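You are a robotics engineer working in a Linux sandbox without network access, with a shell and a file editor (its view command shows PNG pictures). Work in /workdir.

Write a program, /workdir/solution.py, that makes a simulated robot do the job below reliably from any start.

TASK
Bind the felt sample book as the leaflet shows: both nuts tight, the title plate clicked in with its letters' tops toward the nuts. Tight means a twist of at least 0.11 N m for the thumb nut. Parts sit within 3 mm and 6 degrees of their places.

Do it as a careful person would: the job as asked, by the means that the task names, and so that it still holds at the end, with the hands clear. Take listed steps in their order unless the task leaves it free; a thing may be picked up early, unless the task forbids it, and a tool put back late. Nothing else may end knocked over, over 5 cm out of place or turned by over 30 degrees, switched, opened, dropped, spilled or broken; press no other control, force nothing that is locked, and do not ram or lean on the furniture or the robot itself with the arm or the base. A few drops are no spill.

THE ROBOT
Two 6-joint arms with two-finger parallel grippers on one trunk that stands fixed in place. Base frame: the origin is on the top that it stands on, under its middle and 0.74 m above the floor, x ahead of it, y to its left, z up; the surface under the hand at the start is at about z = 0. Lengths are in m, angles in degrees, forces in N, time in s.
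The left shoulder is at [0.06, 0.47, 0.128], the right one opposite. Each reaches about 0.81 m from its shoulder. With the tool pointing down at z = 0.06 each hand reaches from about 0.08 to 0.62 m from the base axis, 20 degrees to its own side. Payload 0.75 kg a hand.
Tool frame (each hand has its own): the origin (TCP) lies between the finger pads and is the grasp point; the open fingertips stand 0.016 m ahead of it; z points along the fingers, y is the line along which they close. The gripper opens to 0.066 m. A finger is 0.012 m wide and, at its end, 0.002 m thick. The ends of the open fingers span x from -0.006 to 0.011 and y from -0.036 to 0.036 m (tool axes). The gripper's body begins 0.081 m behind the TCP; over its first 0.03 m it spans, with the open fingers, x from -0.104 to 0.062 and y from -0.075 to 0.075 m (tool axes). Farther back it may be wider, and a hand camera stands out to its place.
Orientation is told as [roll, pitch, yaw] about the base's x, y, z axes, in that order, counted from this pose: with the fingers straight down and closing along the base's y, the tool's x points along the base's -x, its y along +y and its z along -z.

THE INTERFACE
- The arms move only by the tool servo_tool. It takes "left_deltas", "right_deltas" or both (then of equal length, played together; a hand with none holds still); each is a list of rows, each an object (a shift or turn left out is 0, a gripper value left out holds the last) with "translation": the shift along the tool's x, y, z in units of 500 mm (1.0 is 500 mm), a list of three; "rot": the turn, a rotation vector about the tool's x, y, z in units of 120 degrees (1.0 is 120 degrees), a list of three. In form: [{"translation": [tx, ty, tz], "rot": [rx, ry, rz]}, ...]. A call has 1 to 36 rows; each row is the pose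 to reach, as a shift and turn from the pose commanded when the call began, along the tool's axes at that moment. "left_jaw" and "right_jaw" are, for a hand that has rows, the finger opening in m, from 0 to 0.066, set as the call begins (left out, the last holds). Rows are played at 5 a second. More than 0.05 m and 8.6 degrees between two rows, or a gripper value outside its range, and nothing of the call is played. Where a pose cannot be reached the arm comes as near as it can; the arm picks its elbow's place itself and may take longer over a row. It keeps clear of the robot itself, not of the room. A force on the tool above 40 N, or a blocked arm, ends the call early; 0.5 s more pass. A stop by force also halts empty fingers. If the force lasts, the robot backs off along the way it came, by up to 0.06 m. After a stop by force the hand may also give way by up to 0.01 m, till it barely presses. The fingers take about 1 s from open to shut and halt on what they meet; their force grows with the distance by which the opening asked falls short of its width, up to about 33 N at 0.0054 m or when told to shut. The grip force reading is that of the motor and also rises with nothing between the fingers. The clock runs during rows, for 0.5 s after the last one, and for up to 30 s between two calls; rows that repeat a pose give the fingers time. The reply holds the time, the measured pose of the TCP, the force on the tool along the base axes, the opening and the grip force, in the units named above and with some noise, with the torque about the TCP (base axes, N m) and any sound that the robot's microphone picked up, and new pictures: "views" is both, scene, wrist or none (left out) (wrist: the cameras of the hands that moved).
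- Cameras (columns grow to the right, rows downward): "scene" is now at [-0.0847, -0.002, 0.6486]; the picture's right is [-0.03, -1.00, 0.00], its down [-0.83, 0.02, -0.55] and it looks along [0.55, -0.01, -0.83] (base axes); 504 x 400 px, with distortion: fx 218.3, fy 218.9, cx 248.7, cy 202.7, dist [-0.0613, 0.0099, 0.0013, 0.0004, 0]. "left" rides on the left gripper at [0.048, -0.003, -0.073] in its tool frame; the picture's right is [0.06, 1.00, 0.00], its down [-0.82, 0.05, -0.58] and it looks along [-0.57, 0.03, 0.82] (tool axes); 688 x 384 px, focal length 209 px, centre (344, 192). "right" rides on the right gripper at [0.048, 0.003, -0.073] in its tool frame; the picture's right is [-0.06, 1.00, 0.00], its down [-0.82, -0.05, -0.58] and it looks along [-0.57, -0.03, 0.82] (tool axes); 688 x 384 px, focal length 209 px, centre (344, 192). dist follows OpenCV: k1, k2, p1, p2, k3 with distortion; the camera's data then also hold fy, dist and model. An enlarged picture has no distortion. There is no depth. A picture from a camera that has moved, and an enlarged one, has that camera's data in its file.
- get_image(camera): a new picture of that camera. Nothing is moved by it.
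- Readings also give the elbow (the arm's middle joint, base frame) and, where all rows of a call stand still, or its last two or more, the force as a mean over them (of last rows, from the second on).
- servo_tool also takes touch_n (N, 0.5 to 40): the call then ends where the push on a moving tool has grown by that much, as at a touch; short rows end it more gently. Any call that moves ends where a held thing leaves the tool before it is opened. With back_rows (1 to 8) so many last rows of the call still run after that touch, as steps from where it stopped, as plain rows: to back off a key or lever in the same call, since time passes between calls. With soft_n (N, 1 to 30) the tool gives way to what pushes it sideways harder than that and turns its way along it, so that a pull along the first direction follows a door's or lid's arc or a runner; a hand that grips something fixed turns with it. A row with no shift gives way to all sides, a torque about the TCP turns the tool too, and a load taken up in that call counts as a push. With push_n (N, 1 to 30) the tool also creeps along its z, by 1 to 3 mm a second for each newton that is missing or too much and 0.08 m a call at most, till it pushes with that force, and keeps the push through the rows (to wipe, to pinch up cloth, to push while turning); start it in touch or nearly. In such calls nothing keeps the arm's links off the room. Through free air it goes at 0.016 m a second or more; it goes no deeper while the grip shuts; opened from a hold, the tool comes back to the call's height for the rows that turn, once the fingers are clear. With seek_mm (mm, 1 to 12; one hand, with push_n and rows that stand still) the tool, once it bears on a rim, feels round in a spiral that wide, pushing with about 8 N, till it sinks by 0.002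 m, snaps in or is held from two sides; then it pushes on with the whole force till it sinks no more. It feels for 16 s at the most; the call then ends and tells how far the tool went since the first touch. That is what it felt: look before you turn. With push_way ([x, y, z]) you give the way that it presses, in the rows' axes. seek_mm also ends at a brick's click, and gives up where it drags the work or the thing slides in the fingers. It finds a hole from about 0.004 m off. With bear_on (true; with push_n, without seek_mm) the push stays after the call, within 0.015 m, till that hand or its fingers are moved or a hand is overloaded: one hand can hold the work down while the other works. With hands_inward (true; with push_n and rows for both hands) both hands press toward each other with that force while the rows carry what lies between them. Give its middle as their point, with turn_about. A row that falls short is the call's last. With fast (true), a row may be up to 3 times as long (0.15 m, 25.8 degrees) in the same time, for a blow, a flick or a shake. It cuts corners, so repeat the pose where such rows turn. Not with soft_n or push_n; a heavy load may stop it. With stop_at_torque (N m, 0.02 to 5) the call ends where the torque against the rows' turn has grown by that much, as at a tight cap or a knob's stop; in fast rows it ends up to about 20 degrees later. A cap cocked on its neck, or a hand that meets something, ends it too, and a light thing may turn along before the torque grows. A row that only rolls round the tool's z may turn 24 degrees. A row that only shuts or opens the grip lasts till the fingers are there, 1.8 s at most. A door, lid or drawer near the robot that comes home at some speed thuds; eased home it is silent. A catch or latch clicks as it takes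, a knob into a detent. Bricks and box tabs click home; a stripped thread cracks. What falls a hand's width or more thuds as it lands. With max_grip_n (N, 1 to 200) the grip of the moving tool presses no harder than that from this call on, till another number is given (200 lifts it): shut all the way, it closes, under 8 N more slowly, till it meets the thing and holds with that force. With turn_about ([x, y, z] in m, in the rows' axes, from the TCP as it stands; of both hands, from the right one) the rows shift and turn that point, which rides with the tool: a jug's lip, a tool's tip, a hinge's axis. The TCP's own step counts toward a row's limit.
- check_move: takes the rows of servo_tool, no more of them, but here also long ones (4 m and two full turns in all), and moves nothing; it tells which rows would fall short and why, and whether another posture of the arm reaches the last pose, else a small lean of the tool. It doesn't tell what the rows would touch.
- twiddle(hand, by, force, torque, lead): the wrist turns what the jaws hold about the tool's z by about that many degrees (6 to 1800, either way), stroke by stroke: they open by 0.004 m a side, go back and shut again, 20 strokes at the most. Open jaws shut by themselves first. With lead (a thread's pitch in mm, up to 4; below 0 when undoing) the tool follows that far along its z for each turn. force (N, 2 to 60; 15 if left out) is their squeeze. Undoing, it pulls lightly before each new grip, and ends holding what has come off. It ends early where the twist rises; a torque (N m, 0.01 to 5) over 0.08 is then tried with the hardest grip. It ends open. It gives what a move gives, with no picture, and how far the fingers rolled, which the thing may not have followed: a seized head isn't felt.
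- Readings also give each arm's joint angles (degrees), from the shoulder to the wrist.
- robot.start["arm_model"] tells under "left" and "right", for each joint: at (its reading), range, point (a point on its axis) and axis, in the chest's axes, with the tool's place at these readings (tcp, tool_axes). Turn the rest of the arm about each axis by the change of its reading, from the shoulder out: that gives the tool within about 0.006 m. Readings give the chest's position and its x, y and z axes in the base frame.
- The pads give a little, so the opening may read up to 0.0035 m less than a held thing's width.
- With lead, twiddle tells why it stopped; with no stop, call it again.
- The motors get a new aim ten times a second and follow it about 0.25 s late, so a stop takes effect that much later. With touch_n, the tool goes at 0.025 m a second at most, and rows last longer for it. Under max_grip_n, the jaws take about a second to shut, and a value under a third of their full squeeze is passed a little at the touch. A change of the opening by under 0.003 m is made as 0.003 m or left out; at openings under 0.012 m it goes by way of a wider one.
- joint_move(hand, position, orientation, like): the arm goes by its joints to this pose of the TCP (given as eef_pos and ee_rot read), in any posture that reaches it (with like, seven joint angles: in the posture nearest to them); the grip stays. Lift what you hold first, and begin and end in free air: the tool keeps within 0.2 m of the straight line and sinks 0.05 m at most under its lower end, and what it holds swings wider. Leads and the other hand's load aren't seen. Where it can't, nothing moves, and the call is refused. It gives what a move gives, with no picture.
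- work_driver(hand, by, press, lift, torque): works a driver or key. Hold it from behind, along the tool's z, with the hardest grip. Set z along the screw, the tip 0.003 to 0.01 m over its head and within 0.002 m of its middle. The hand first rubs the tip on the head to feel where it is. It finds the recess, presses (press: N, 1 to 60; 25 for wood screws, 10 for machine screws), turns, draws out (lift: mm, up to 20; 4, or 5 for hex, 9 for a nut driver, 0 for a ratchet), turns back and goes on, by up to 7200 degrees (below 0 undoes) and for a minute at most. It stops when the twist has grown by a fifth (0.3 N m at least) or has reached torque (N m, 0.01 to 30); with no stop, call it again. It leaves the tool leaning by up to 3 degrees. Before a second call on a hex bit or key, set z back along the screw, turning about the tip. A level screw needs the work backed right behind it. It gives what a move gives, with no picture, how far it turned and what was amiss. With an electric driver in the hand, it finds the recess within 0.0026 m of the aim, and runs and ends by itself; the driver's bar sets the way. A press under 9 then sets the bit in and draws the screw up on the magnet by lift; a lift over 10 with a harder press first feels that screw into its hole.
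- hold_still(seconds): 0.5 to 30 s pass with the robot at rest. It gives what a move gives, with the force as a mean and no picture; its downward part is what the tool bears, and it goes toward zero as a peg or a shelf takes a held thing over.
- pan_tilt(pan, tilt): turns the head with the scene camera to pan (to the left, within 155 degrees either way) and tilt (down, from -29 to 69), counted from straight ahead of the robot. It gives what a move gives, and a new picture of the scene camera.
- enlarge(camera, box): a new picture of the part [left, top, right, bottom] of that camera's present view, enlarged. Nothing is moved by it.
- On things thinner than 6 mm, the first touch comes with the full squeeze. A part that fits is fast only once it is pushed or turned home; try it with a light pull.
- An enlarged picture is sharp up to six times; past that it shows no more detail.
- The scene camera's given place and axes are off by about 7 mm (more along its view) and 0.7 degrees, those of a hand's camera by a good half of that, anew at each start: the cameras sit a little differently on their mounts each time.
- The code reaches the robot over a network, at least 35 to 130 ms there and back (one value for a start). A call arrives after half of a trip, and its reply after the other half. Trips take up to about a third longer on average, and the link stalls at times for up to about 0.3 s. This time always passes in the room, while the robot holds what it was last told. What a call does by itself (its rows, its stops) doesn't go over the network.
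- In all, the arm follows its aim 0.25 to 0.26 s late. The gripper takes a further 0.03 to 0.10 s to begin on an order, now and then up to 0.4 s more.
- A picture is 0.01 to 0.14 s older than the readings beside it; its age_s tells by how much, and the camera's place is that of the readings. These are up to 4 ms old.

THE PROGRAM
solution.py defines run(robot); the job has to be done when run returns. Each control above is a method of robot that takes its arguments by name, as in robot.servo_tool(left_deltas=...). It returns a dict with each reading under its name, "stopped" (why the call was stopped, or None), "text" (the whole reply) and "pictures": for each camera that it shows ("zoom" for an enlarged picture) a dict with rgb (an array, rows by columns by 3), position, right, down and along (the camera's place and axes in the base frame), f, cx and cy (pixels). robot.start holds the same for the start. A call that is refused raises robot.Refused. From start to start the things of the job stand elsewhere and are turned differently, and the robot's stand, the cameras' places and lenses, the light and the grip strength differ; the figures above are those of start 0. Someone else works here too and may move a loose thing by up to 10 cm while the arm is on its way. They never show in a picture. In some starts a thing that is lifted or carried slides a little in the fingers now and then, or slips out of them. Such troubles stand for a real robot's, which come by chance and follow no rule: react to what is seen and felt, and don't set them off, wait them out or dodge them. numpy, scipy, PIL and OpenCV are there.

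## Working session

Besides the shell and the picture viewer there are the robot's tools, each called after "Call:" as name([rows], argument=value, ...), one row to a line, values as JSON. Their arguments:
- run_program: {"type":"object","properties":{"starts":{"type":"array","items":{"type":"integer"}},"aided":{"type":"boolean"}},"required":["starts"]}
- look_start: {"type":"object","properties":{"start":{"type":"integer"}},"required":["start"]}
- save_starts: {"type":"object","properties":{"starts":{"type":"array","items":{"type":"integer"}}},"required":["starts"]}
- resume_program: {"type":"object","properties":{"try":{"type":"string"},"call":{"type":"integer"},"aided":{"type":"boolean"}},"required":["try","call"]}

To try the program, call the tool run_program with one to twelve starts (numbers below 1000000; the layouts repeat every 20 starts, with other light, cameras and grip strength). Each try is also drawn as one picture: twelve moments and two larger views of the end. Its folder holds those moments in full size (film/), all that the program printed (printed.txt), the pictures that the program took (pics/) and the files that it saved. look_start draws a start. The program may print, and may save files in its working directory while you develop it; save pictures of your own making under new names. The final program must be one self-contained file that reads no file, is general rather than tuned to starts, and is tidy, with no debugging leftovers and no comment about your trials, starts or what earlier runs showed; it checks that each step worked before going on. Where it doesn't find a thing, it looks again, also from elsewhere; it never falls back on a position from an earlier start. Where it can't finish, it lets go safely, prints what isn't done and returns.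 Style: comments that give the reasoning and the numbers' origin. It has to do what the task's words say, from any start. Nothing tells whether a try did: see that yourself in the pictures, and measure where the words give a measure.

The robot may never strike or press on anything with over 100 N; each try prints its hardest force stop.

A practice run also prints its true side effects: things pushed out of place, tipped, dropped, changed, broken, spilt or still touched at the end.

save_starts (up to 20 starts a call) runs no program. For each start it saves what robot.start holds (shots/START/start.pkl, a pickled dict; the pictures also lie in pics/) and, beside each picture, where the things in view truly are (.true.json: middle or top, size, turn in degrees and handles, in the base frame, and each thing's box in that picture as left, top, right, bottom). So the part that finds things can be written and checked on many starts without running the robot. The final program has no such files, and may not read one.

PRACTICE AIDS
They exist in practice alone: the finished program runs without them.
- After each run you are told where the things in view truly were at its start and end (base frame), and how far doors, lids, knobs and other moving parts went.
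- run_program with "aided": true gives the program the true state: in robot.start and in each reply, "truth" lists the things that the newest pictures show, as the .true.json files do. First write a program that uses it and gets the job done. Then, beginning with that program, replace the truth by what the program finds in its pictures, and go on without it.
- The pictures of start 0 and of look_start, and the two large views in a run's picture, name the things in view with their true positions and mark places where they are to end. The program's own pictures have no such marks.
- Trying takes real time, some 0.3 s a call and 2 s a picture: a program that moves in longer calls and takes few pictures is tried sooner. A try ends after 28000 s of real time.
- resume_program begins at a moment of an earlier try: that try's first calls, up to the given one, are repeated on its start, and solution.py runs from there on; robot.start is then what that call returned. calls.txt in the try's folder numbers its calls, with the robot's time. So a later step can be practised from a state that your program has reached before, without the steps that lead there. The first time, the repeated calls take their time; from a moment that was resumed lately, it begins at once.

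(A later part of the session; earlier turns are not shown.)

```bash
cd /workdir; cat src/a_vision.py
```

```text
import cv2
import numpy as np
from scipy.linalg import block_diag
from scipy.ndimage import gaussian_filter1d
from scipy.spatial import ConvexHull
from scipy.spatial.transform import Rotation

MM = 0.001
DEG = np.pi / 180
UP = np.array([0.0, 0.0, 1.0])
CAMERA = "camera"
WALL = 0.7


# ---------------------------------------------------------------- poses

def pose(rot=None, at=(0, 0, 0)):
    T = np.eye(4)
    if rot is not None:
        T[:3, :3] = rot
    T[:3, 3] = at
    return T


def turn(vector):
    return Rotation.from_rotvec(vector).as_matrix()


def turn_vector(rot):
    return Rotation.from_matrix(rot).as_rotvec()


def inverse(T):
    return pose(T[:3, :3].T, -T[:3, :3].T @ T[:3, 3])


def apply(T, points):
    return np.asarray(points) @ T[:3, :3].T + T[:3, 3]


def unit(v):
    return v / np.maximum(np.linalg.norm(v, axis=-1, keepdims=True), 1e-12)


def nudged(T, step):
    """T shifted by step[:3] and turned by step[3:] about its own origin (outer axes)."""
    return pose(turn(step[3:]) @ T[:3, :3], T[:3, 3] + step[:3])


def gap(goal, now):
    """The step for which nudged(now, step) is goal."""
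    return np.r_[goal[:3, 3] - now[:3, 3], turn_vector(goal[:3, :3] @ now[:3, :3].T)]


# ---------------------------------------------------------------- shapes

class Solid:
    """A convex piece of one colour, in mm; colour None only hides what is behind it.

    A flat piece may have upright holes, each given as (x, y, radius).
    """

    def __init__(self, corners, colour, edges=True, holes=()):
        self.corners = np.array(corners, float) * MM
        self.colour = None if colour is None else np.array(colour, float)
        self.holes = np.array(holes, float) * MM
        hull = ConvexHull(self.corners)
        self.planes, face = np.unique(hull.equations.round(7), axis=0, return_inverse=True)
        face = face.ravel()
        found = []  # each edge: its two corners and the two faces that meet in it
        for i, (triangle, neighbours) in enumerate(zip(hull.simplices, hull.neighbors)):
            for k, j in enumerate(neighbours):
                if edges and colour is not None and face[i] < face[j]:
                    found.append([*np.delete(triangle, k), face[i], face[j]])
        faces = self.planes[:, 2].argmin(), self.planes[:, 2].argmax()
        for x, y, radius in self.holes:
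            for z in (self.corners[:, 2].min(), self.corners[:, 2].max()):
                found += [[len(self.corners) + k, len(self.corners) + (k + 1) % 24, *faces] for k in range(24)]
                self.corners = np.vstack([self.corners, ring(x, y, z, radius, 24)])
        self.edges = np.array(found, int).reshape(-1, 4)


def ring(x, y, z, radius, sides):
    angles = np.arange(sides) * 2 * np.pi / sides
    return np.c_[x + radius * np.cos(angles), y + radius * np.sin(angles), np.full(sides, z)]


def box(xs, ys, zs, colour, **more):
    return Solid([(x, y, z) for x in xs for y in ys for z in zs], colour, **more)


def drum(x, y, profile, colour, sides=16, **more):
    """An upright round piece; profile lists (radius, height)."""
    return Solid(np.vstack([ring(x, y, z, r, sides) for r, z in profile]), colour, **more)


def spread_of(shift, turning):
    """Covariance of a step, from standard deviations in mm and degrees (one each, or three)."""
    return np.diag(np.r_[np.broadcast_to(shift, 3) * MM, np.broadcast_to(turning, 3) * DEG] ** 2)


def turned_spread(spread, rot):
    both = block_diag(rot, rot)
    return both @ spread @ both.T


def at_least(spread, least):
    """The spread, widened wherever it is narrower than a diagonal one."""
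    scale = np.sqrt(np.outer(np.diag(least), np.diag(least)))
    values, vectors = np.linalg.eigh(spread / scale)
    return (vectors * np.maximum(values, 1)) @ vectors.T * scale


class Thing:
    """Solids at a pose T that is known within `spread`.

    A thing that rides on another, or on the CAMERA, goes with it, and its spread counts from there.
    """

    def __init__(self, name, solids, T, spread=None, rides=None):
        self.name, self.solids, self.T, self.spread, self.rides = name, solids, T, spread, rides

    def shape(self):
        return np.vstack([solid.corners for solid in self.solids])

    def corners(self):
        return apply(self.T, self.shape())


# ---------------------------------------------------------------- pictures

OPPONENTS = np.array([[1, -1, 0], [0.55, 0.55, -1.1]], np.float32)


def tones(rgb):
    """Log brightness and two hue ratios. A shadow changes the first and leaves the others."""
    light = rgb.mean(-1, keepdims=True) + 20
    return np.concatenate([np.log(light), rgb @ OPPONENTS.T / light], -1)


def contrasts(profiles):
    """The steps in brightness and hue along colour profiles, relative to each one's mean brightness."""
    steps = np.diff(profiles, axis=1) / (profiles.mean((1, 2), keepdims=True) + 20)
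    return np.concatenate([steps.mean(-1, keepdims=True), steps @ OPPONENTS.T], -1)


class View:
    """A picture, its lens, and T, where the camera is believed to be (x right, y down)."""

    def __init__(self, picture, T):
        rgb = np.ascontiguousarray(picture["rgb"])
        self.f, self.centre = picture["f"], np.array([picture["cx"], picture["cy"]]) - 0.5
        if "dist" in picture:
            K = np.array([[self.f, 0, self.centre[0]], [0, picture["fy"], self.centre[1]], [0, 0, 1]])
            plain = np.array([[self.f, 0, self.centre[0]], [0, self.f, self.centre[1]], [0, 0, 1]])
            rgb = cv2.undistort(rgb, K, np.array(picture["dist"], float), None, plain)
        self.rgb, self.T = rgb.astype(np.float32), T
        self.size = np.array(rgb.shape[1::-1])
        self.blurred = {}

    def smooth(self, scale):
        if scale not in self.blurred:
            self.blurred[scale] = cv2.GaussianBlur(self.rgb, (0, 0), 0.7 * scale)
        return self.blurred[scale]

    def project(self, points):
        local = apply(inverse(self.T), points)
        return local[..., :2] / np.maximum(local[..., 2:], 1e-6) * self.f + self.centre

    def rays(self, pixels):
        flat = (np.asarray(pixels, float) - self.centre) / self.f
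        return np.concatenate([flat, np.ones_like(flat[..., :1])], -1) @ self.T[:3, :3].T

    def on_level(self, pixels, z):
        rays = self.rays(pixels)
        return self.T[:3, 3] + rays * (z - self.T[2, 3]) / rays[..., 2:]

    def blur(self, thing):
        """By how many pixels a thing's edges may be off."""
        size = np.linalg.norm(thing.corners() - thing.T[:3, 3], axis=1).mean()
        variance = np.linalg.eigvalsh(thing.spread[:3, :3] + thing.spread[3:, 3:] * size ** 2)[-1]
        return self.f * np.sqrt(variance) / np.linalg.norm(thing.T[:3, 3] - self.T[:3, 3])

    def holds(self, pixels, margin=0):
        return np.all((pixels >= margin) & (pixels <= self.size - 1 - margin), axis=-1)


def camera_pose(picture):
    axes = np.column_stack([picture["right"], picture["down"], picture["along"]])
    return pose(Rotation.from_matrix(axes).as_matrix(), picture["position"])


def sample(image, pixels):
    flat = np.asarray(pixels, np.float32).reshape(-1, 2)
    rows = -(-len(flat) // 1000)
    padded = np.zeros((rows * 1000, 2), np.float32)
    padded[:len(flat)] = flat
    out = cv2.remap(image, padded.reshape(rows, 1000, 2), None, cv2.INTER_LINEAR,
                    borderMode=cv2.BORDER_REPLICATE)
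    return out.reshape(rows * 1000, -1)[:len(flat)].reshape(*np.shape(pixels)[:-1], -1)


def render(view, things, pixels):
    """Colour, depth and index of the thing that the model shows at these pixels.

    The colour is NaN where it is unknown: on the robot and beyond the model.
    """
    shape = pixels.shape[:-1]
    pixels = pixels.reshape(-1, 2)
    rays = view.rays(pixels)
    depth = np.full(len(rays), np.inf)
    colour = np.full((len(rays), 3), np.nan)
    owner = np.full(len(rays), -1)
    u, v = pixels.T.copy()
    for index, thing in enumerate(things):
        to_camera = inverse(view.T) @ thing.T
        eye = apply(inverse(thing.T), view.T[:3, 3])
        for solid in thing.solids:
            local = apply(to_camera, solid.corners)
            if local[:, 2].max() < 0.005:
                continue
            flat = local[:, :2] / np.maximum(local[:, 2:], 1e-4) * view.f + view.centre
            low, high = flat.min(0), flat.max(0)
            near = np.flatnonzero((u >= low[0]) & (u <= high[0]) & (v >= low[1]) & (v <= high[1]))
            if not len(near):
                continue
            normals = solid.planes[:, :3] @ thing.T[:3, :3].T
            slope = rays[near] @ normals.T
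            with np.errstate(divide="ignore", invalid="ignore"):
                t = -(solid.planes[:, :3] @ eye + solid.planes[:, 3]) / slope
            entries = np.where(slope < 0, t, -np.inf)
            face = entries.argmax(1)
            enter = entries.max(1)
            leave = np.where(slope > 0, t, np.inf).min(1)
            hit = (enter < leave) & (enter > 0) & (enter < depth[near])
            # Light comes from above: upright faces show about two thirds as bright.
            shade = 0.65 + 0.35 * np.clip(normals[face, 2], 0, 1)
            for x, y, radius in solid.holes:
                way = (rays[near] @ thing.T[:3, :3])[:, :2]
                enters, leaves = (np.linalg.norm(eye[:2] + way * d[:, None] - [x, y], axis=1) < radius
                                  for d in (enter, leave))
                hit &= ~(enters & leaves)
                shade[enters], enter[enters] = WALL, leave[enters]
            near = near[hit]
            depth[near], owner[near] = enter[hit], index
            colour[near] = np.nan if solid.colour is None else shade[hit, None] * solid.colour
    return colour.reshape(*shape, 3), depth.reshape(shape), owner.reshape(shape)


def outline(view, thing, spacing):
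    """Points on the outlines of a thing's solids, their edges' directions (its own axes), and weights."""
    eye = apply(inverse(thing.T), view.T[:3, 3])
    starts, ends, tags = [], [], []
    for number, solid in enumerate(thing.solids):
        facing = solid.planes[:, :3] @ eye + solid.planes[:, 3] > 0
        edges = solid.edges[facing[solid.edges[:, 2]] != facing[solid.edges[:, 3]]]
        starts.append(solid.corners[edges[:, 0]])
        ends.append(solid.corners[edges[:, 1]])
        tags.append(np.c_[np.full(len(edges), number), edges[:, :2]])
    starts, ends, tags = np.concatenate(starts), np.concatenate(ends), np.concatenate(tags)
    # Cut every edge into 1 mm bits, then keep one bit for each `spacing` pixels.
    counts = np.ceil(np.linalg.norm(ends - starts, axis=1) / MM).astype(int)
    edge = np.repeat(np.arange(len(counts)), counts)
    share = (np.arange(len(edge)) - np.repeat(np.cumsum(counts) - counts, counts) + 0.5) / counts[edge]
    bit = (ends - starts)[edge] / counts[edge, None]
    points = starts[edge] + share[:, None] * (ends - starts)[edge]
    pixels = view.project(apply(thing.T, points))
    length = np.linalg.norm(view.project(apply(thing.T, points + bit)) - pixels, axis=1)
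    length = np.where(view.holds(pixels, 2), np.minimum(length, spacing), 0)
    keep = np.diff(np.floor(np.cumsum(length) / spacing), prepend=0) > 0
    return points[keep], unit(bit[keep]), np.c_[tags[edge], share][keep]


class Edges:
    """The model's edges, looked for in a picture.

    Across each edge the model's colour profile is slid along the picture's, so that
    neighbouring edges and side faces are allowed for. Steps are scale / 2 pixels, and
    score holds the correlation for up to reach * scale pixels either way.
    """

    def __init__(self, view, things, wanted, scale, reach):
        self.view, self.step, self.slide = view, scale / 2, int(2 * reach)
        parts = [(things[i].T, i, *outline(view, things[i], 3.5 + 1.5 * scale)) for i in wanted]
        index = np.concatenate([np.full(len(p), i) for _, i, p, _, _ in parts])
        tags = np.concatenate([p for _, _, _, _, p in parts])
        world = np.concatenate([apply(T, p) for T, _, p, _, _ in parts])
        ahead = np.concatenate([apply(T, p + d * 1e-4) for T, _, p, d, _ in parts])
        pixels = view.project(world)
        tangent = unit(view.project(ahead) - pixels)
        normal = tangent[:, ::-1] * [1, -1]

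        def across(steps, sideways=0.0):
            return (pixels + sideways * tangent)[:, None] + steps[:, None] * normal[:, None]

        half = 8
        steps = (np.arange(-half, half) + 0.5) * self.step
        # The two profiles beside a point differ at corners, where an edge has no one normal.
        colour = render(view, things, np.stack([across(steps, -1.2), across(steps, 1.2)]))[0]
        depth = render(view, things, across(np.array([-0.02, 0.02])))[1].min(1)
        model = tones(colour.mean(0))
        jump = model[:, half] - model[:, half - 1]
        use = (np.isfinite(model).all((1, 2)) & view.holds(across(steps[[0, -1]])).all(1)
               & (depth > apply(inverse(view.T), world)[:, 2] - 0.7 * MM)
               & (np.abs(colour[0] - colour[1]).max(2).mean(1) < 6)
               & (np.linalg.norm(jump, axis=1) > 0.12))
        pixels, tangent, normal, jump = pixels[use], tangent[use], normal[use], jump[use]
        self.index, self.points, self.tags = index[use], world[use], tags[use]
        self.pixels, self.normal = pixels, normal
        self.score = np.zeros((len(pixels), 2 * self.slide + 1))
        if not len(pixels):
            return
        # Where the hue changes, brightness gets little say, as shadows lie beside most parts.
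        say = np.ones_like(jump)[:, None]
        say[:, 0, 0] = np.clip(1.1 - 3 * np.linalg.norm(jump[:, 1:], axis=1), 0.3, 1)
        model = contrasts(gaussian_filter1d(colour.mean(0)[use], 1.9, axis=1, mode="nearest")) * say
        steps = (np.arange(-half - self.slide, half + self.slide) + 0.5) * self.step
        seen = np.mean([sample(view.smooth(scale), across(steps, s)) for s in (-1.5, 0, 1.5)], axis=0)
        window = np.hanning(2 * half + 1)[1:-1]
        seen = np.lib.stride_tricks.sliding_window_view(contrasts(seen) * say, len(window), axis=1)
        power = np.einsum("nwc,nwc,w->n", model, model, window)[:, None]
        # The added power keeps faint grain from correlating as well as a real edge.
        self.score = np.einsum("nscw,nwc,w->ns", seen, model, window) / np.sqrt(
            power * (np.einsum("nscw,nscw,w->ns", seen, seen, window) + 0.04 * power))

    def slopes(self, about):
        """How far each edge moves across itself (pixels) for a step of its thing about a point."""
        local = apply(inverse(self.view.T), self.points)
        flat = local[:, :2] / local[:, 2:]
        shift = np.c_[self.normal, -np.sum(self.normal * flat, axis=1)] * self.view.f / local[:, 2:]
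        shift = shift @ self.view.T[:3, :3].T
        return np.c_[shift, np.cross(self.points - about, shift)]

    def vote(self, slopes, mean, spread):
        """The step, from a normal prior, that most edges agree with (cross-entropy search)."""
        random = np.random.default_rng(0)
        gain = np.pad(np.clip(self.score - 0.5, 0, None), ((0, 0), (1, 1)))
        rows = np.arange(len(gain))
        stiffness = np.linalg.inv(spread)
        best, cloud = mean[None], spread
        for count in (1500, 500, 500, 300, 300, 300):
            tries = best[random.integers(len(best), size=count)]
            tries = np.vstack([best, tries + random.standard_normal((count, 6)) @ np.linalg.cholesky(cloud).T])
            columns = np.rint(tries @ slopes.T / self.step).astype(int) + self.slide + 1
            worth = gain[rows, columns.clip(0, gain.shape[1] - 1)].sum(1)
            worth -= 0.5 * np.einsum("ni,ij,nj->n", tries - mean, stiffness, tries - mean)
            best = tries[np.argsort(-worth)[:25]]
            cloud = 0.4 * np.cov(best.T) + 0.1 * cloud
        return best[0]

    def peaks(self, expected):
        """Each edge's offset (pixels) and correlation at its best peak near the expected offset."""
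        offsets = np.arange(-self.slide, self.slide + 1) * self.step
        near = self.score - ((offsets - expected[:, None]) / (12 * self.step)) ** 2
        inner = self.score[:, 1:-1]
        summit = (inner >= self.score[:, :-2]) & (inner >= self.score[:, 2:])
        best = np.where(summit, near[:, 1:-1], -9).argmax(1) + 1
        rows = np.arange(len(best))
        before, peak, after = (self.score[rows, best + k] for k in (-1, 0, 1))
        fine = np.clip(0.5 * (after - before) / np.maximum(2 * peak - before - after, 1e-6), -1, 1)
        return offsets[best] + fine * self.step, np.where(summit[rows, best - 1], peak, 0)


def fit(view, things, free, levels, camera=None, marks=()):
    """Move the free things, and the camera if its spread is given, onto the picture's edges.

    marks are things that stay put and tell where the camera is. levels lists (scale, reach)
    from coarse to fine. Returns the last edges, with how well each was met, and the
    covariance that is left (the camera's block first).
    """
    blocks = ([] if camera is None else [view]) + free
    stiffness = np.linalg.inv(block_diag(*[camera if b is view else b.spread for b in blocks]))
    believed = [b.T.copy() for b in blocks]
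    riders = [[t for t in things if t.rides == (CAMERA if b is view else b)] for b in blocks]
    # A step of the camera moves all that does not ride on it, the other way.
    sways = np.array([[(t is b or t in own) - (b is view) for t in things] for b, own in zip(blocks, riders)])
    wanted = [i for i, t in enumerate(things) if t in free or t in marks or t.rides in free and t.spread is not None]
    for scale, reach in levels:
        edges = Edges(view, things, wanted, scale, reach)
        slopes = np.hstack([edges.slopes(b.T[:3, 3]) * sway[edges.index, None] for b, sway in zip(blocks, sways)])
        mean = np.concatenate([gap(T, b.T) for T, b in zip(believed, blocks)])
        wide = len(blocks) == 1 and reach > 4
        step = edges.vote(slopes, mean, np.linalg.inv(stiffness)) if wide else 0 * mean
        for k in range(8):
            if k % 3 == 0:
                offsets, peak = edges.peaks(slopes @ step)
            miss = offsets - slopes @ step
            noise = scale * max(0.4, 0.7 ** k * reach / 4)
            # Neighbouring points share their errors, so four of them count as one.
            weight = np.clip((peak - 0.55) / 0.25, 0, 1) / (1 + (miss / noise / 2) ** 2) ** 2 / noise ** 2 / 4
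            information = slopes.T @ (slopes * weight[:, None]) + stiffness
            step = np.linalg.solve(information, slopes.T @ (weight * offsets) + stiffness @ mean)
        before = [b.T for b in blocks]
        for b, own in zip(blocks, step.reshape(-1, 6)):
            b.T = nudged(b.T, own)
        for b, T, own in zip(blocks, before, riders):
            carry = b.T @ inverse(T)
            believed = [carry @ was if other in own else was for was, other in zip(believed, blocks)]
            for thing in own:
                thing.T = carry @ thing.T
    edges.miss, edges.peak, edges.offsets = offsets - slopes @ step, peak, offsets
    edges.met = (peak > 0.7) & (np.abs(edges.miss) < 1.2 * scale)
    return edges, np.linalg.inv(information)


def coarse_levels(blur):
    """The levels that catch edges lying off by a standard deviation of `blur` pixels."""
    scale = np.clip(blur / 4, 1, 6)
    return [] if blur < 2 else [(scale, 10)] + [(scale / 2, 4)] * int(scale > 2)


def level_pose(at, yaw=0.0):
    return pose(turn(UP * yaw), at)


def from_above(centre, pixel, side):
    """An empty, square view straight down on a point from far up, x to the right."""
    return View({"rgb": np.zeros((side, side, 3)), "f": 5 / pixel, "cx": side / 2, "cy": side / 2},
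                pose(np.diag([1.0, -1.0, -1.0]), centre + 5 * UP))


def all_pixels(view):
    return np.stack(np.meshgrid(*map(np.arange, view.size)), -1).astype(float)


def unlike(seen, colour):
    """How badly tones match a colour, up to 9. Brightness counts least, as shadows change it."""
    return np.minimum(np.sum(((seen - tones(colour)) / [0.35, 0.13, 0.2]) ** 2, axis=-1), 9)


def true_tones(view, things, pixels):
    """The picture's tones at these pixels, with its exposure and colour cast taken out."""
    grid = all_pixels(view)[::8, ::8]
    ratio = render(view, things, grid)[0] / (sample(view.rgb, grid) + 1)
    known = np.isfinite(ratio[..., 0])
    return tones((sample(view.rgb, pixels) + 1) * (np.median(ratio[known], axis=0) if known.any() else 1))


def presence(view, things, thing):
    """The share of a thing's visible face that looks more like it than like what lies behind it."""
    flat = view.project(thing.corners())
    pixels = np.stack(np.meshgrid(*np.linspace(flat.min(0), flat.max(0), 60).T), -1).reshape(-1, 2)
    pixels = pixels[view.holds(pixels)]
    own, _, owner = render(view, things, pixels)
    behind = render(view, [t for t in things if t is not thing], pixels)[0]
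    telling = (owner == things.index(thing)) & (unlike(tones(own), behind) > 2)
    if telling.sum() < 30:
        return 0.0
    seen = true_tones(view, things, pixels[telling])
    return np.mean(unlike(seen, own[telling]) < unlike(seen, behind[telling]))


def likely_places(view, others, part, near, allowed):
    """Where the part, laid flat, would explain the picture better than the other things do.

    Gives up to three (point that its middle is seen against, yaw), the best first.
    """
    pixel = 1.5 * MM
    ground = from_above(near, pixel, 340)
    points = ground.on_level(all_pixels(ground), near[2])
    pixels = view.project(points)
    expected = render(view, others, pixels)[0]
    usable = view.holds(pixels) & np.isfinite(expected[..., 0]) & allowed(points)
    seen = true_tones(view, others, pixels)
    misfit = np.nan_to_num(unlike(seen, expected))
    sketch = from_above(part.middle, pixel, 101)
    pattern = render(sketch, [Thing("", part.solids, np.eye(4))], all_pixels(sketch))[0]
    colours = np.unique([solid.colour for solid in part.solids], axis=0)
    gains = [((misfit - unlike(seen, colour)) * usable).astype(np.float32) for colour in colours]
    masks = [np.isclose(pattern, colour, atol=1).all(-1).astype(np.float32) for colour in colours]
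    yaws = np.arange(0, 360, part.yaw_step)
    scores = np.array([sum(cv2.filter2D(gain, -1, cv2.warpAffine(mask, turning, mask.shape))
                           for gain, mask in zip(gains, masks))
                       for turning in (cv2.getRotationMatrix2D(tuple(sketch.centre), yaw, 1) for yaw in yaws.tolist())])
    best, found = scores.max(0) / np.sum(masks) * allowed(points), []
    while len(found) < 3 and best.max() > 1.2:
        row, column = np.unravel_index(best.argmax(), best.shape)
        found.append((points[row, column], yaws[scores[:, row, column].argmax()] * DEG, best.max()))
        best[np.linalg.norm(points - points[row, column], axis=-1) < 0.8 * part.width] = 0
    return found


def ways_to_lie(view, others, part, place, yaw):
    """The poses in which the part could rest where it is seen, each as (worth, pose, spread)."""
    own = part.shape() - part.middle
    footprint = view.project(place + own @ turn(UP * yaw).T)
    behind = view.T[2, 3] + view.rays(footprint)[:, 2] * render(view, others, footprint)[1]
    floors = np.unique(np.percentile(np.clip(behind, 0, 0.05), [10, 90], method="nearest").round(3))
    ways = []
    for tilt, spread in part.postures:
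        rot = turn(UP * yaw) @ turn(tilt)
        for floor in floors:
            at = view.on_level(view.project(place), floor - (own @ rot[2]).min())
            ways.append((0, pose(rot, at - rot @ part.middle), spread))
    return ways


def weigh(view, others, part, ways):
    """Fit each way to a picture. Edges that are met add to its worth and missed ones take from it."""
    weighed = []
    for worth, T, spread in ways:
        trial = Thing(part.name, part.solids, T, spread)
        edges, after = fit(view, others + [trial], [trial], coarse_levels(view.blur(trial)) + [(1.5, 3), (1, 3)])
        # The next picture's camera is itself some millimetres off.
        weighed.append((worth + 2 * edges.met.sum() - len(edges.met), trial.T,
                        np.diag(np.minimum(np.diag(spread), np.diag(after + spread_of(2, 3))))))
    weighed.sort(key=lambda way: -way[0])
    return [way for way in weighed if way[0] > weighed[0][0] - 25]


def clearance(one, other):
    """A lower bound for the distance between two things, from their solids' face planes."""
    def gaps(thing, facing):
        corners = apply(inverse(thing.T) @ facing.T, facing.shape())
        firsts = np.cumsum([0] + [len(solid.corners) for solid in facing.solids[:-1]])
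        return np.array([np.minimum.reduceat(corners @ solid.planes[:, :3].T + solid.planes[:, 3], firsts).max(1)
                         for solid in thing.solids])
    return np.maximum(gaps(one, other), gaps(other, one).T).min()
```

```bash
cd /workdir; cat src/b_kit.py src/c_arm.py
```

```text
# ---------------------------------------------------------------- the kit
# Sizes (mm) and colours were measured in close pictures of the kit. The board's axes:
# x away from the robot, y to the left, origin on the table under its middle. A part with
# holes has its origin on its underside, midway between the holes.

TABLE, BOARD, RIM, WOOD = (130, 130, 126), (78, 78, 76), (42, 38, 36), (108, 82, 54)
CARD, STRIP, BRASS, BLACK = (132, 131, 124), (96, 76, 52), (105, 76, 16), (20, 20, 20)
FELTS = {"green": (34, 82, 34), "blue": (28, 50, 112), "red": (112, 28, 26),
         "yellow": (140, 108, 18), "pink": (130, 72, 86)}  # in the leaflet's order
LEAF_PLACES = [(-72, 175), (108, -175), (108, 175), (-72, -175), (18, 175)]
COVER_PLACE = (18, -175)
SPACER_PLACES = [(-90, 335), (-90, -335), (90, 335), (0, -335), (0, 335)]
HOLES = [(0, 40, 3.3), (0, -40, 3.3)]
BOARD_TOP, RAIL_TOP, POST_TOP = 12 * MM, 20 * MM, 42 * MM  # the posts from the back's underside
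RESTING = spread_of([0.3, 0.3, 0.15], [0.1, 0.1, 0.15])  # how far a thing at rest may be off
IN_NEST = spread_of([0.7, 0.7, 0.1], [0.1, 0.1, 0.6])  # the back cover has 1 mm of play


class Part(Thing):
    """A thing to be handled. T is None while it is lost, and `last` is where it was last known.

    It is gripped across `width` at `middle`, with the fingers' lowest corner `bite` below
    its underside, and it adds `rise` to the stack.
    """

    play = spread_of([0.35, 0.35, 0.4], [0.2, 0.6, 0.35])  # 6 mm holes on 5 mm posts
    yaw_step = 4
    postures = [(np.zeros(3), spread_of([3, 3, 1], [1, 1, 3]))] + [
        (np.array([x, y, 0]) * DEG, spread_of(5, [6, 10, 4])) for x in (0, -14, 14) for y in (0, -25, 25)]

    def __init__(self, name, solids, T, middle, width, rise, bite=1.7):
        super().__init__(name, solids, T, RESTING)
        self.middle, self.width, self.rise, self.bite = np.array(middle) * MM, width * MM, rise * MM, bite * MM
        self.last, self.seat = T[:3, 3], None  # seat: its place in the back cover's axes

    def lose(self):
        if self.T is not None:
            self.T, self.last, self.rides = None, self.T[:3, 3], None


class Nut(Part):
    play = spread_of([0.15, 0.15, 1], 0.5)
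    yaw_step = 360
    postures = [(np.zeros(3), spread_of([3, 3, 0.2], 0.2)), (np.array([np.pi, 0, 0]), spread_of([3, 3, 0.2], 0.2))] + [
        (np.array([np.cos(way), np.sin(way), 0]) * tilt * DEG, spread_of([3, 3, 1], 12))
        for tilt in (90, 45, 135) for way in np.arange(10) * np.pi / 5]

    def __init__(self, near):
        super().__init__("thumb nut", nut_solids(), near, (0, 0, 8.1), 18, 13)
        self.lose()  # the nuts have no fixed place


def board_solids():
    solids = [box((-600, 600), (-900, 900), (-10, 0), TABLE, edges=False),
              box((-140, 140), (-415, 415), (0, 12), RIM),
              box((-136, 136), (-415, 415), (11, 12.5), BOARD),
              box((141, 400), (-260, 260), (0, 0.5), 0.6 * np.array(TABLE), edges=False)]  # in the leaflet's shade
    for s in (-1, 1):
        for x, y in SPACER_PLACES:
            solids.append(box((x - 14, x + 14), (y + s * 46, y + s * 54), (12, 20), WOOD))
        for x, y in LEAF_PLACES + [COVER_PLACE]:
            solids.append(box((x - 34.5, x - 8.5), (y + s * 41, y + s * 49), (12, 20), WOOD))
        solids.append(box((86, 114), (s * 12, s * 20), (12, 20), WOOD))
        solids.append(drum(35, s * 40, [(2, 12), (2, 19)], 0.8 * np.array(WOOD), sides=12))
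        for t in (-1, 1):  # the corners of the nest
            solids.append(box((t * 28.3 - 60, t * 36 - 60), (s * 55.7, s * 77), (12, 15), WOOD))
            solids.append(box((t * 14.7 - 60, t * 36 - 60), (s * 69.3, s * 77), (12, 15), WOOD))
    return solids


def leaflet_solids():
    return [Solid([(x, y, z) for x, z in ((162, 0), (172, 0), (358, 266), (348, 266)) for y in (-230, 230)],
                  TABLE, edges=False)]


def leaf_solids(number, felt):
    return [box((-44, 8), (-57, 65), (0, 2), CARD, holes=HOLES),
            box((-40.8, -11.1), (-52.8, 61), (1.5, 4.6), felt),
            box((8 - 10.4 * number, -2.4 - 10.4 * number), (-68, -57), (0, 2), felt, edges=False)]


def cover_solids():
    frame = [box((-27 + s * 10.4, -27 + s * 12.1), (-28.3, 36.3), (2, 5), BRASS) for s in (-1, 1)]
    frame += [box((-39.1, -14.9), (4 + s * 30.5, 4 + s * 32.3), (2, 5), BRASS) for s in (-1, 1)]
    return [box((-44, 8), (-57, 65), (0, 3), (20, 54, 52), holes=HOLES)] + frame


def back_solids():
    posts = [drum(0, y, [(2.5, 4), (2.5, 40.9), (1.6, 42)], BRASS) for _, y, _ in HOLES]
    return [box((-46, 10), (-69, 69), (0, 4.8), (34, 36, 42))] + posts


def nut_solids():
    """The knurled head, the collar under it, and the bore's two dark mouths."""
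    return [drum(0, 0, [(5.9, 3), (8.9, 4.4), (8.9, 12.2), (7.7, 13)], BRASS, sides=24), drum(0, 0, [(5.9, 0), (5.9, 4.5)], BRASS),
            *[drum(0, 0, [(2.7, z - 0.03), (2.7, z + 0.03)], (30, 22, 8)) for z in (0, 13)]]


def finger_solids(opening):
    """The fingers, from the middle of their ends: true to shape for 20 mm, masked beyond."""
    solids = []
    for s in (-1, 1):
        def level(z, xs, ys):
            return [(x, s * (opening / MM / 2 + y), z) for x in xs for y in ys]
        solids += [Solid(level(0, (-1.25, 8.85), (0, 1.55)) + level(-20, (-8.8, 12.6), (2.1, 10.6)), BLACK),
                   Solid(level(-15, (-7.7, 12.3), (1, 9)) + level(-80, (-37, 25), (5, 42)), None),
                   Solid(level(-58, (-19, 28), (16, 110)) + level(-85, (-19, 28), (16, 110)), None)]
    return solids


def hand_solids(narrow, wide):
    """The room that the hand takes while its fingers go between two openings, with 1.5 mm to spare."""
    solids = [box((-104, 62), (-75, 75), (-127, -97), None), box((-45, 45), (-45, 45), (-230, -127), None),
              box((28, 67), (-25, 25), (-110, -76), None)]  # body, wrist and camera
    for s in (-1, 1):
        def level(z, xs, thickness):
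            return [(x, s * y, z) for x in xs for y in (narrow / MM / 2, wide / MM / 2 + thickness)]
        solids += [Solid(level(0, (-2.7, 10.3), 3) + level(-20, (-10.3, 14.1), 12), None),
                   Solid(level(-20, (-10.3, 14.1), 12) + level(-85, (-38, 28), 43), None)]
    return solids


class Kit:
    """Everything on the board, where it is believed to be."""

    def __init__(self, T):
        def at(x, y, z=RAIL_TOP / MM):
            return T @ pose(at=np.array([x, y, z]) * MM)
        self.board = Thing("board", board_solids(), T)
        self.leaflet = Thing("leaflet", leaflet_solids(), T)
        self.back = Part("back cover", back_solids(), at(-42, 0, 12), (-18, 0, 0), 56, 5)
        self.pages = []  # bottom to top, as the leaflet shows them
        for number, (colour, felt) in enumerate(FELTS.items()):
            self.pages += [
                Part(f"{colour} leaf", leaf_solids(number, felt), at(*LEAF_PLACES[number]), (-18, 0, 0), 52, 2),
                Part(f"spacer {number + 1}", [box((-8, 8), (-57, 57), (0, 2.9), STRIP, holes=HOLES)],
                     at(*SPACER_PLACES[number]), (0, 0, 0), 16, 3)]
        self.cover = Part("front cover", cover_solids(), at(*COVER_PLACE), (-18, 0, 0), 52, 3, bite=0.4)
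        self.pages.append(self.cover)
        for page, height in zip(self.pages, np.cumsum([part.rise for part in [self.back, *self.pages]])):
            page.seat = pose(at=height * UP)
        self.plate = Part("title plate", [box((-10, 10), (-30, 30), (0, 5.7), (135, 135, 132))],
                          at(100, 0), (0, 0, 0), 20, 6, bite=-1.8)
        self.plate.seat = self.cover.seat @ pose(at=np.array([-27, 4, 3]) * MM)
        self.nuts = [Nut(at(60, 0)), Nut(at(60, 0))]

    def things(self):
        return [t for t in (self.board, self.leaflet, self.back, *self.pages, self.plate, *self.nuts) if t.T is not None]

    def bind(self, part):
        """From now on the part is taken to lie in its seat and to move with the back cover."""
        part.T, part.rides = self.back.T @ part.seat, self.back
        self.disturb()

    def disturb(self):
        """After a touch the book may stand anywhere in its play, and its upper parts in theirs."""
        self.back.spread = IN_NEST
        bound = [t for t in self.things() if t.rides is self.back]
        buried = [t for t in bound if t in self.pages][:-2]
        for part in bound:
            part.T, part.spread = self.back.T @ part.seat, None if part in buried else part.play

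    def within(self, points):
        """The space where parts are sought: the board and the table around it, up to the leaflet."""
        local = apply(inverse(self.board.T), points)
        return (local[..., 0] > -0.26) & (local[..., 0] < 0.172) & (np.abs(local[..., 1]) < 0.5)


# ---------------------------------------------------------------- an arm

JOINTS = [0, 1, 3, 4, 5, 6]  # the third of the seven readings is no joint
TIPS = pose(at=(0, 0, 16 * MM))  # "tool" below is the middle of the finger ends, 16 mm past the TCP
FINGERS_DOWN = np.diag([-1.0, 1.0, -1.0])
ROLL = np.eye(6)[5]  # the last joint, here counted anticlockwise as seen from behind either hand
SUBSETS = [np.flatnonzero([k >> j & 1 for j in range(6)]) for k in range(1, 64)]

# What lies between an arm's readings and the truth, as standard deviations: the arm's
# stand, its joints' zeros, their flex per metre of lever, the camera's seat on its mount,
# and a rest that changes with the posture.
STAND, ZEROS, FLEX, MOUNT, REST = slice(0, 6), slice(6, 12), slice(12, 18), slice(18, 24), slice(24, 30)
REST_SPREAD = spread_of(0.6, 0.1)
ERROR_SPREAD = block_diag(spread_of([14, 12, 1.5], [0.2, 0.2, 1]),
                          np.diag((np.array([1.5, 1, 1, 3, 2.5, 3, 0.1, 2, 2, 2, 2, 0.1]) * DEG) ** 2),
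                          spread_of([0.6, 0.6, 0.3], 0.5), REST_SPREAD)

# Measured in free air: a joint hangs below its command by SAG per metre of lever, and friction
# holds it STICKING + GRINDING * lever short of there. It lands within about SCATTER.
SAG = np.array([0, 2.05, 1.6, 0, 0, 0]) * DEG
STICKING = np.array([0.2, 0.15, 0.2, 0.16, 0.2, 0.17]) * DEG
GRINDING = np.array([0, 1.4, 1.0, 0, 0, 0]) * DEG
SAG_LOAD = 8  # N on the hand bend the joints as far as SAG
SCATTER = 0.17 * DEG

# The elbow reads 11 degrees when the arm is straight. Plans keep 25 mm of reach in hand for
# the way there and for aligning, and 10 degrees of roll.
STRETCHED, BENT, ROLLED = 16 * DEG, 45 * DEG, 160 * DEG


class Arm:
    """One arm. Poses are true ones: its pictures teach it how far off its readings are."""

    def __init__(self, robot, side):
        self.robot, self.side, self.sign = robot, side, 1 if side == "left" else -1
        start, model = robot.start, robot.start["arm_model"][side]
        chest = pose(np.transpose(start["chest axes"]), start["chest position"])
        self.mirror = np.where(ROLL, -np.sign(np.dot(model["axis"][-1], model["tool_axes"][2])), 1)
        self.home = np.array(model["at"])[JOINTS] * DEG * self.mirror
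        self.limits = np.sort(np.array(model["range"])[JOINTS] * DEG * self.mirror[:, None])
        self.points = apply(chest, np.array(model["point"])[JOINTS])
        self.axes = unit(np.array(model["axis"])[JOINTS] @ chest[:3, :3].T) * self.mirror[:, None]
        self.end = chest @ pose(np.transpose(model["tool_axes"]), model["tcp"])
        self.end[:3, :3] = turn(turn_vector(self.end[:3, :3]))
        self.errors, self.spread = np.zeros(len(ERROR_SPREAD)), ERROR_SPREAD.copy()
        self.trim = np.zeros((2, 6))  # learnt extra lead for each joint, going down and going up
        self.held = self.grip = self.taken_from = None
        self.read(start)
        self.looked_from = self.aim = self.easy = self.q
        self.sent = self.chain(self.q)[0]
        self.field = View(start["pictures"][side], camera_pose(start["pictures"][side]))
        self.mount = inverse(self.sent) @ self.field.T
        self.eye = inverse(TIPS) @ self.mount

    def chain(self, q):
        """The TCP as the robot reads it at these joint angles, and its Jacobian."""
        moved, axes, points = np.eye(4), np.empty((6, 3)), np.empty((6, 3))
        for j, rot in enumerate(turn(self.axes * (q - self.home)[:, None])):
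            axes[j], points[j] = moved[:3, :3] @ self.axes[j], apply(moved, self.points[j])
            moved = moved @ pose(rot, self.points[j] - rot @ self.points[j])
        T = moved @ self.end
        return T, np.vstack([np.cross(axes, T[:3, 3] - points).T, axes.T])

    def read(self, reply):
        self.reply, self.opening = reply, reply[f"{self.side}_opening"]
        self.q = np.array(reply[f"{self.side}_joint angles"])[JOINTS] * DEG * self.mirror
        rot = Rotation.from_euler("xyz", reply[f"{self.side}_ee_rot"], degrees=True).as_matrix()
        self.refine(pose(rot @ FINGERS_DOWN, reply[f"{self.side}_eef_pos"]), 1)

    def refine(self, tcp, trust):
        """The joints read to 0.1 degree only; the TCP's reading refines them about fivefold."""
        T, jacobian = self.chain(self.q)
        weight = 1 / leeway_of(1, 1)
        self.q = self.q + np.linalg.lstsq(np.vstack([jacobian * weight[:, None], np.eye(6) * trust / DEG]),
                                          np.r_[gap(tcp, T) * weight, np.zeros(6)], rcond=None)[0]

    def picture(self, around=None):
        """A picture from the hand, enlarged up to threefold around the points if any are given."""
        if around is None:
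            picture = self.robot.get_image(camera=self.side)["pictures"][self.side]
        else:
            self.field.T, size = self.camera(), self.field.size
            pixels = self.field.project(around)
            half = size / 2 * np.clip(np.max((np.ptp(pixels, axis=0) + 30) / size), 1 / 3, 1)
            middle = np.clip((pixels.min(0) + pixels.max(0)) / 2, half, size - half)
            box = np.r_[middle - half, middle + half].round().astype(int).tolist()
            picture = self.robot.enlarge(camera=self.side, box=box)["pictures"]["zoom"]
        self.refine(camera_pose(picture) @ inverse(self.mount), 0.1)  # a joint may have slipped meanwhile
        return picture

    def tool(self, q=None, errors=None):
        q, errors = self.q if q is None else q, self.errors if errors is None else errors
        bent = q + errors[ZEROS] + errors[FLEX] * self.chain(q)[1][2]
        return nudged(nudged(np.eye(4), errors[STAND]) @ self.chain(bent)[0] @ TIPS, errors[REST])

    def camera(self, errors=None):
        errors = self.errors if errors is None else errors
        return self.tool(errors=errors) @ nudged(np.eye(4), errors[MOUNT]) @ self.eye

    def camera_doubt(self):
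        """How the camera's pose depends on the errors, and its spread before a new picture."""
        keep = np.ones(len(self.errors))
        keep[REST] = np.exp(-np.linalg.norm((self.q - self.looked_from)[:5]) / (40 * DEG) - 0.01)
        self.errors, self.spread, self.looked_from = self.errors * keep, self.spread * np.outer(keep, keep), self.q
        self.spread[REST, REST] += REST_SPREAD * (1 - keep[-1] ** 2)
        now = self.camera()
        slopes = np.column_stack([gap(self.camera(self.errors + 1e-6 * e), now) / 1e-6 for e in np.eye(len(keep))])
        return slopes, slopes @ self.spread @ slopes.T + spread_of(0.05, 0.02)

    def learn(self, slopes, before, seen_from, after):
        """A Kalman update from where a picture turned out to be taken."""
        gain = self.spread @ slopes.T @ np.linalg.inv(before)
        self.errors = self.errors + gain @ gap(seen_from, self.camera())
        self.spread = self.spread - gain @ (before - after) @ gain.T

    def slopes(self, q, point):
        """The Jacobian of a point that moves with the tool."""
        T, jacobian = self.chain(q + self.errors[ZEROS])
        jacobian[:3] += np.cross(jacobian[3:].T, point - T[:3, 3]).T
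        return jacobian

    def solve(self, goal, q):
        """Joint angles near q that bring the tool to goal, or None if that is out of reach."""
        left = self.tool(q)[:3, :3].T @ goal[:3, :3]
        q = q - ROLL * np.arctan2(left[1, 0] - left[0, 1], left[0, 0] + left[1, 1])  # or the wrist might flip
        for _ in range(25):
            T = self.tool(q)
            step = np.linalg.lstsq(self.slopes(q, T[:3, 3]), gap(goal, T), rcond=1e-4)[0]
            q = q + step / max(1, np.abs(step).max() / 0.3)
            if np.abs(step).max() < 1e-4:
                q[5] = (q[5] + np.pi) % (2 * np.pi) - np.pi
                inside = np.all((q > self.limits[:, 0] + 4 * DEG) & (q < self.limits[:, 1] - 4 * DEG))
                return q if inside and min(q[2], q[4]) > STRETCHED else None
        return None

    def reaches(self, goal):
        q = self.solve(goal, self.easy)
        return q is not None and q[2] > BENT and abs(q[5]) < ROLLED

    def command(self, q, way):
        """What to ask of the joints so that they get to q, moving each the given way (-1 to 1)."""
        lever = -self.chain(q)[1][2]
        lead = STICKING + GRINDING * np.abs(lever) + np.where(way > 0, self.trim[1], self.trim[0])
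        return q - SAG * lever + way * lead + (1 - np.abs(way)) * (self.trim[1] - self.trim[0]) / 2

    def play(self, aims, jaw=None, **options):
        """Send joint commands as rows. Rows count from the last commanded pose, so that is tracked."""
        for first in range(0, len(aims), 36):
            poses = [self.chain(aim)[0] for aim in aims[first:first + 36]]
            steps = [inverse(self.sent) @ T for T in poses]
            options[f"{self.side}_deltas"] = [
                {"translation": (D[:3, 3] / 0.5).tolist(), "rot": (turn_vector(D[:3, :3]) / (120 * DEG)).tolist()}
                for D in steps]
            if jaw is not None:
                options[f"{self.side}_jaw"] = float(jaw)
            try:
                self.read(self.robot.servo_tool(**options))
            except self.robot.Refused as refusal:
                raise Setback(refusal) from refusal
            self.sent, self.aim = poses[-1], aims[first + len(poses) - 1]
            if self.reply["stopped"]:
                self.sent, self.aim = self.chain(self.q)[0], self.q  # a stop leaves the command where the arm is
                raise Setback(self.reply["stopped"])

    def hold(self, rows=1, jaw=None, **options):
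        self.play([self.aim] * rows, jaw, **options)

    def roll(self, by):
        """Turn the last joint alone, within the 24 degrees that such a row may have."""
        count = int(abs(by) / (23 * DEG)) + 1
        self.play([self.aim + ROLL * by * k / count for k in range(1, count + 1)])

    def bend(self, force):
        """What to add to the joints' command so that the hand bears straight down with this force.

        Asking for a deeper pose would push sideways too, through the wrist.
        """
        return -SAG * self.chain(self.q)[1][2] * force / SAG_LOAD

    def press(self, force):
        self.play([self.command(self.q, np.sign(self.bend(1))) + self.bend(force)] * 3)

    def twist(self):
        """The torque that resists a clockwise roll."""
        return -np.dot(self.reply[f"{self.side}_torque"], self.chain(self.q)[0][:3, 2])

    def resync(self):
        """A joint move is the one way to give the commanded pose outright; this one stays in place."""
        self.aim = self.command(self.q, np.zeros(6))
        self.sent = self.chain(self.aim)[0]
        angles = Rotation.from_matrix(self.sent[:3, :3] @ FINGERS_DOWN).as_euler("xyz", degrees=True)
        self.read(self.robot.joint_move(hand=self.side, position=self.sent[:3, 3].tolist(),
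                                        orientation=angles.tolist()))

    def follow(self, path, touching=False, **options):
        """Lead the joints along a path, then ease off to where friction holds them best."""
        start, goal = self.q, path[-1]
        way = np.clip(np.diff([start, *path], axis=0) / (0.08 * DEG), -1, 1)
        aims = [self.command(q, w) for q, w in zip(path, way)]
        idle = np.all(np.array(path) == start, axis=0)
        aims = [np.where(idle, self.aim, aim) for aim in aims + aims[-1:] + [self.command(goal, 0 * goal)]]
        self.play(aims, **options)
        if not touching:
            for j in np.flatnonzero(np.abs(way[-1]) == 1):
                up = int(way[-1, j] > 0)
                self.trim[up, j] = np.clip(self.trim[up, j] + 0.3 * (goal - self.q)[j] * way[-1, j],
                                           -STICKING[j], 2 * STICKING[j] + 0.5 * GRINDING[j])

    def move(self, *goals, pace=25 * MM, **options):
        """Straight lines through the goals, at most `pace` and 6 degrees a row.

        The roll is led by its joint, so it goes the way round that keeps within its range.
        """
        def joints(goal, near):
            q = self.solve(goal, near)
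            if q is None:
                raise Setback(f"the {self.side} arm cannot reach {goal[:3, 3].round(3)}")
            return q

        def rolled(T, angle):
            return T @ pose(turn(-UP * angle))

        path = [self.q]
        for goal in goals:
            first, last = path[-1][5], joints(goal, path[-1])[5]
            start = rolled(self.tool(path[-1]), -first)
            step = gap(rolled(goal, -last), start)
            count = int(max(np.linalg.norm(step[:3]) / pace,
                            (np.linalg.norm(step[3:]) + abs(last - first)) / (7 * DEG))) + 1
            for share in np.arange(1, count + 1) / count:
                path.append(joints(rolled(nudged(start, step * share), first + share * (last - first)), path[-1]))
        self.follow(path[1:], **options)

    def nudge(self, goal, frame, leeway, **options):
        """One small step of tool @ frame toward goal, by the joints that leave the least error.

        Every joint that moves adds its scatter, so the long levers stay still where they can.
        """
        now = self.tool() @ frame
        slopes, miss = self.slopes(self.q, now[:3, 3]) / leeway[:, None], gap(goal, now) / leeway
        best = None
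        for subset in SUBSETS:
            part = slopes[:, subset]
            step = np.linalg.solve(part.T @ part + np.eye(len(subset)) / (4 * DEG) ** 2, part.T @ miss)
            cost = np.sum((part @ step - miss) ** 2) + np.sum(part ** 2) * SCATTER ** 2
            if best is None or cost < best[0]:
                best = cost, subset, step
        q = self.q.copy()
        q[best[1]] += best[2]
        self.follow([q], **options)

    def settle(self, goal, frame, leeway, tries=12, **options):
        """Nudge until within the leeway (shifts and turns about the base's axes).

        A tilt gets twice its leeway, as mending it takes the joints that scatter most.
        """
        for _ in range(tries):
            if np.all(np.abs(gap(goal, self.tool() @ frame)) < leeway * [1, 1, 1, 2, 2, 1]):
                return True
            self.nudge(goal, frame, leeway, **options)
        return False


class Setback(Exception):
    """A step did not work out."""


def leeway_of(shift, turning):
    return np.sqrt(np.diag(spread_of(shift, turning)))
```

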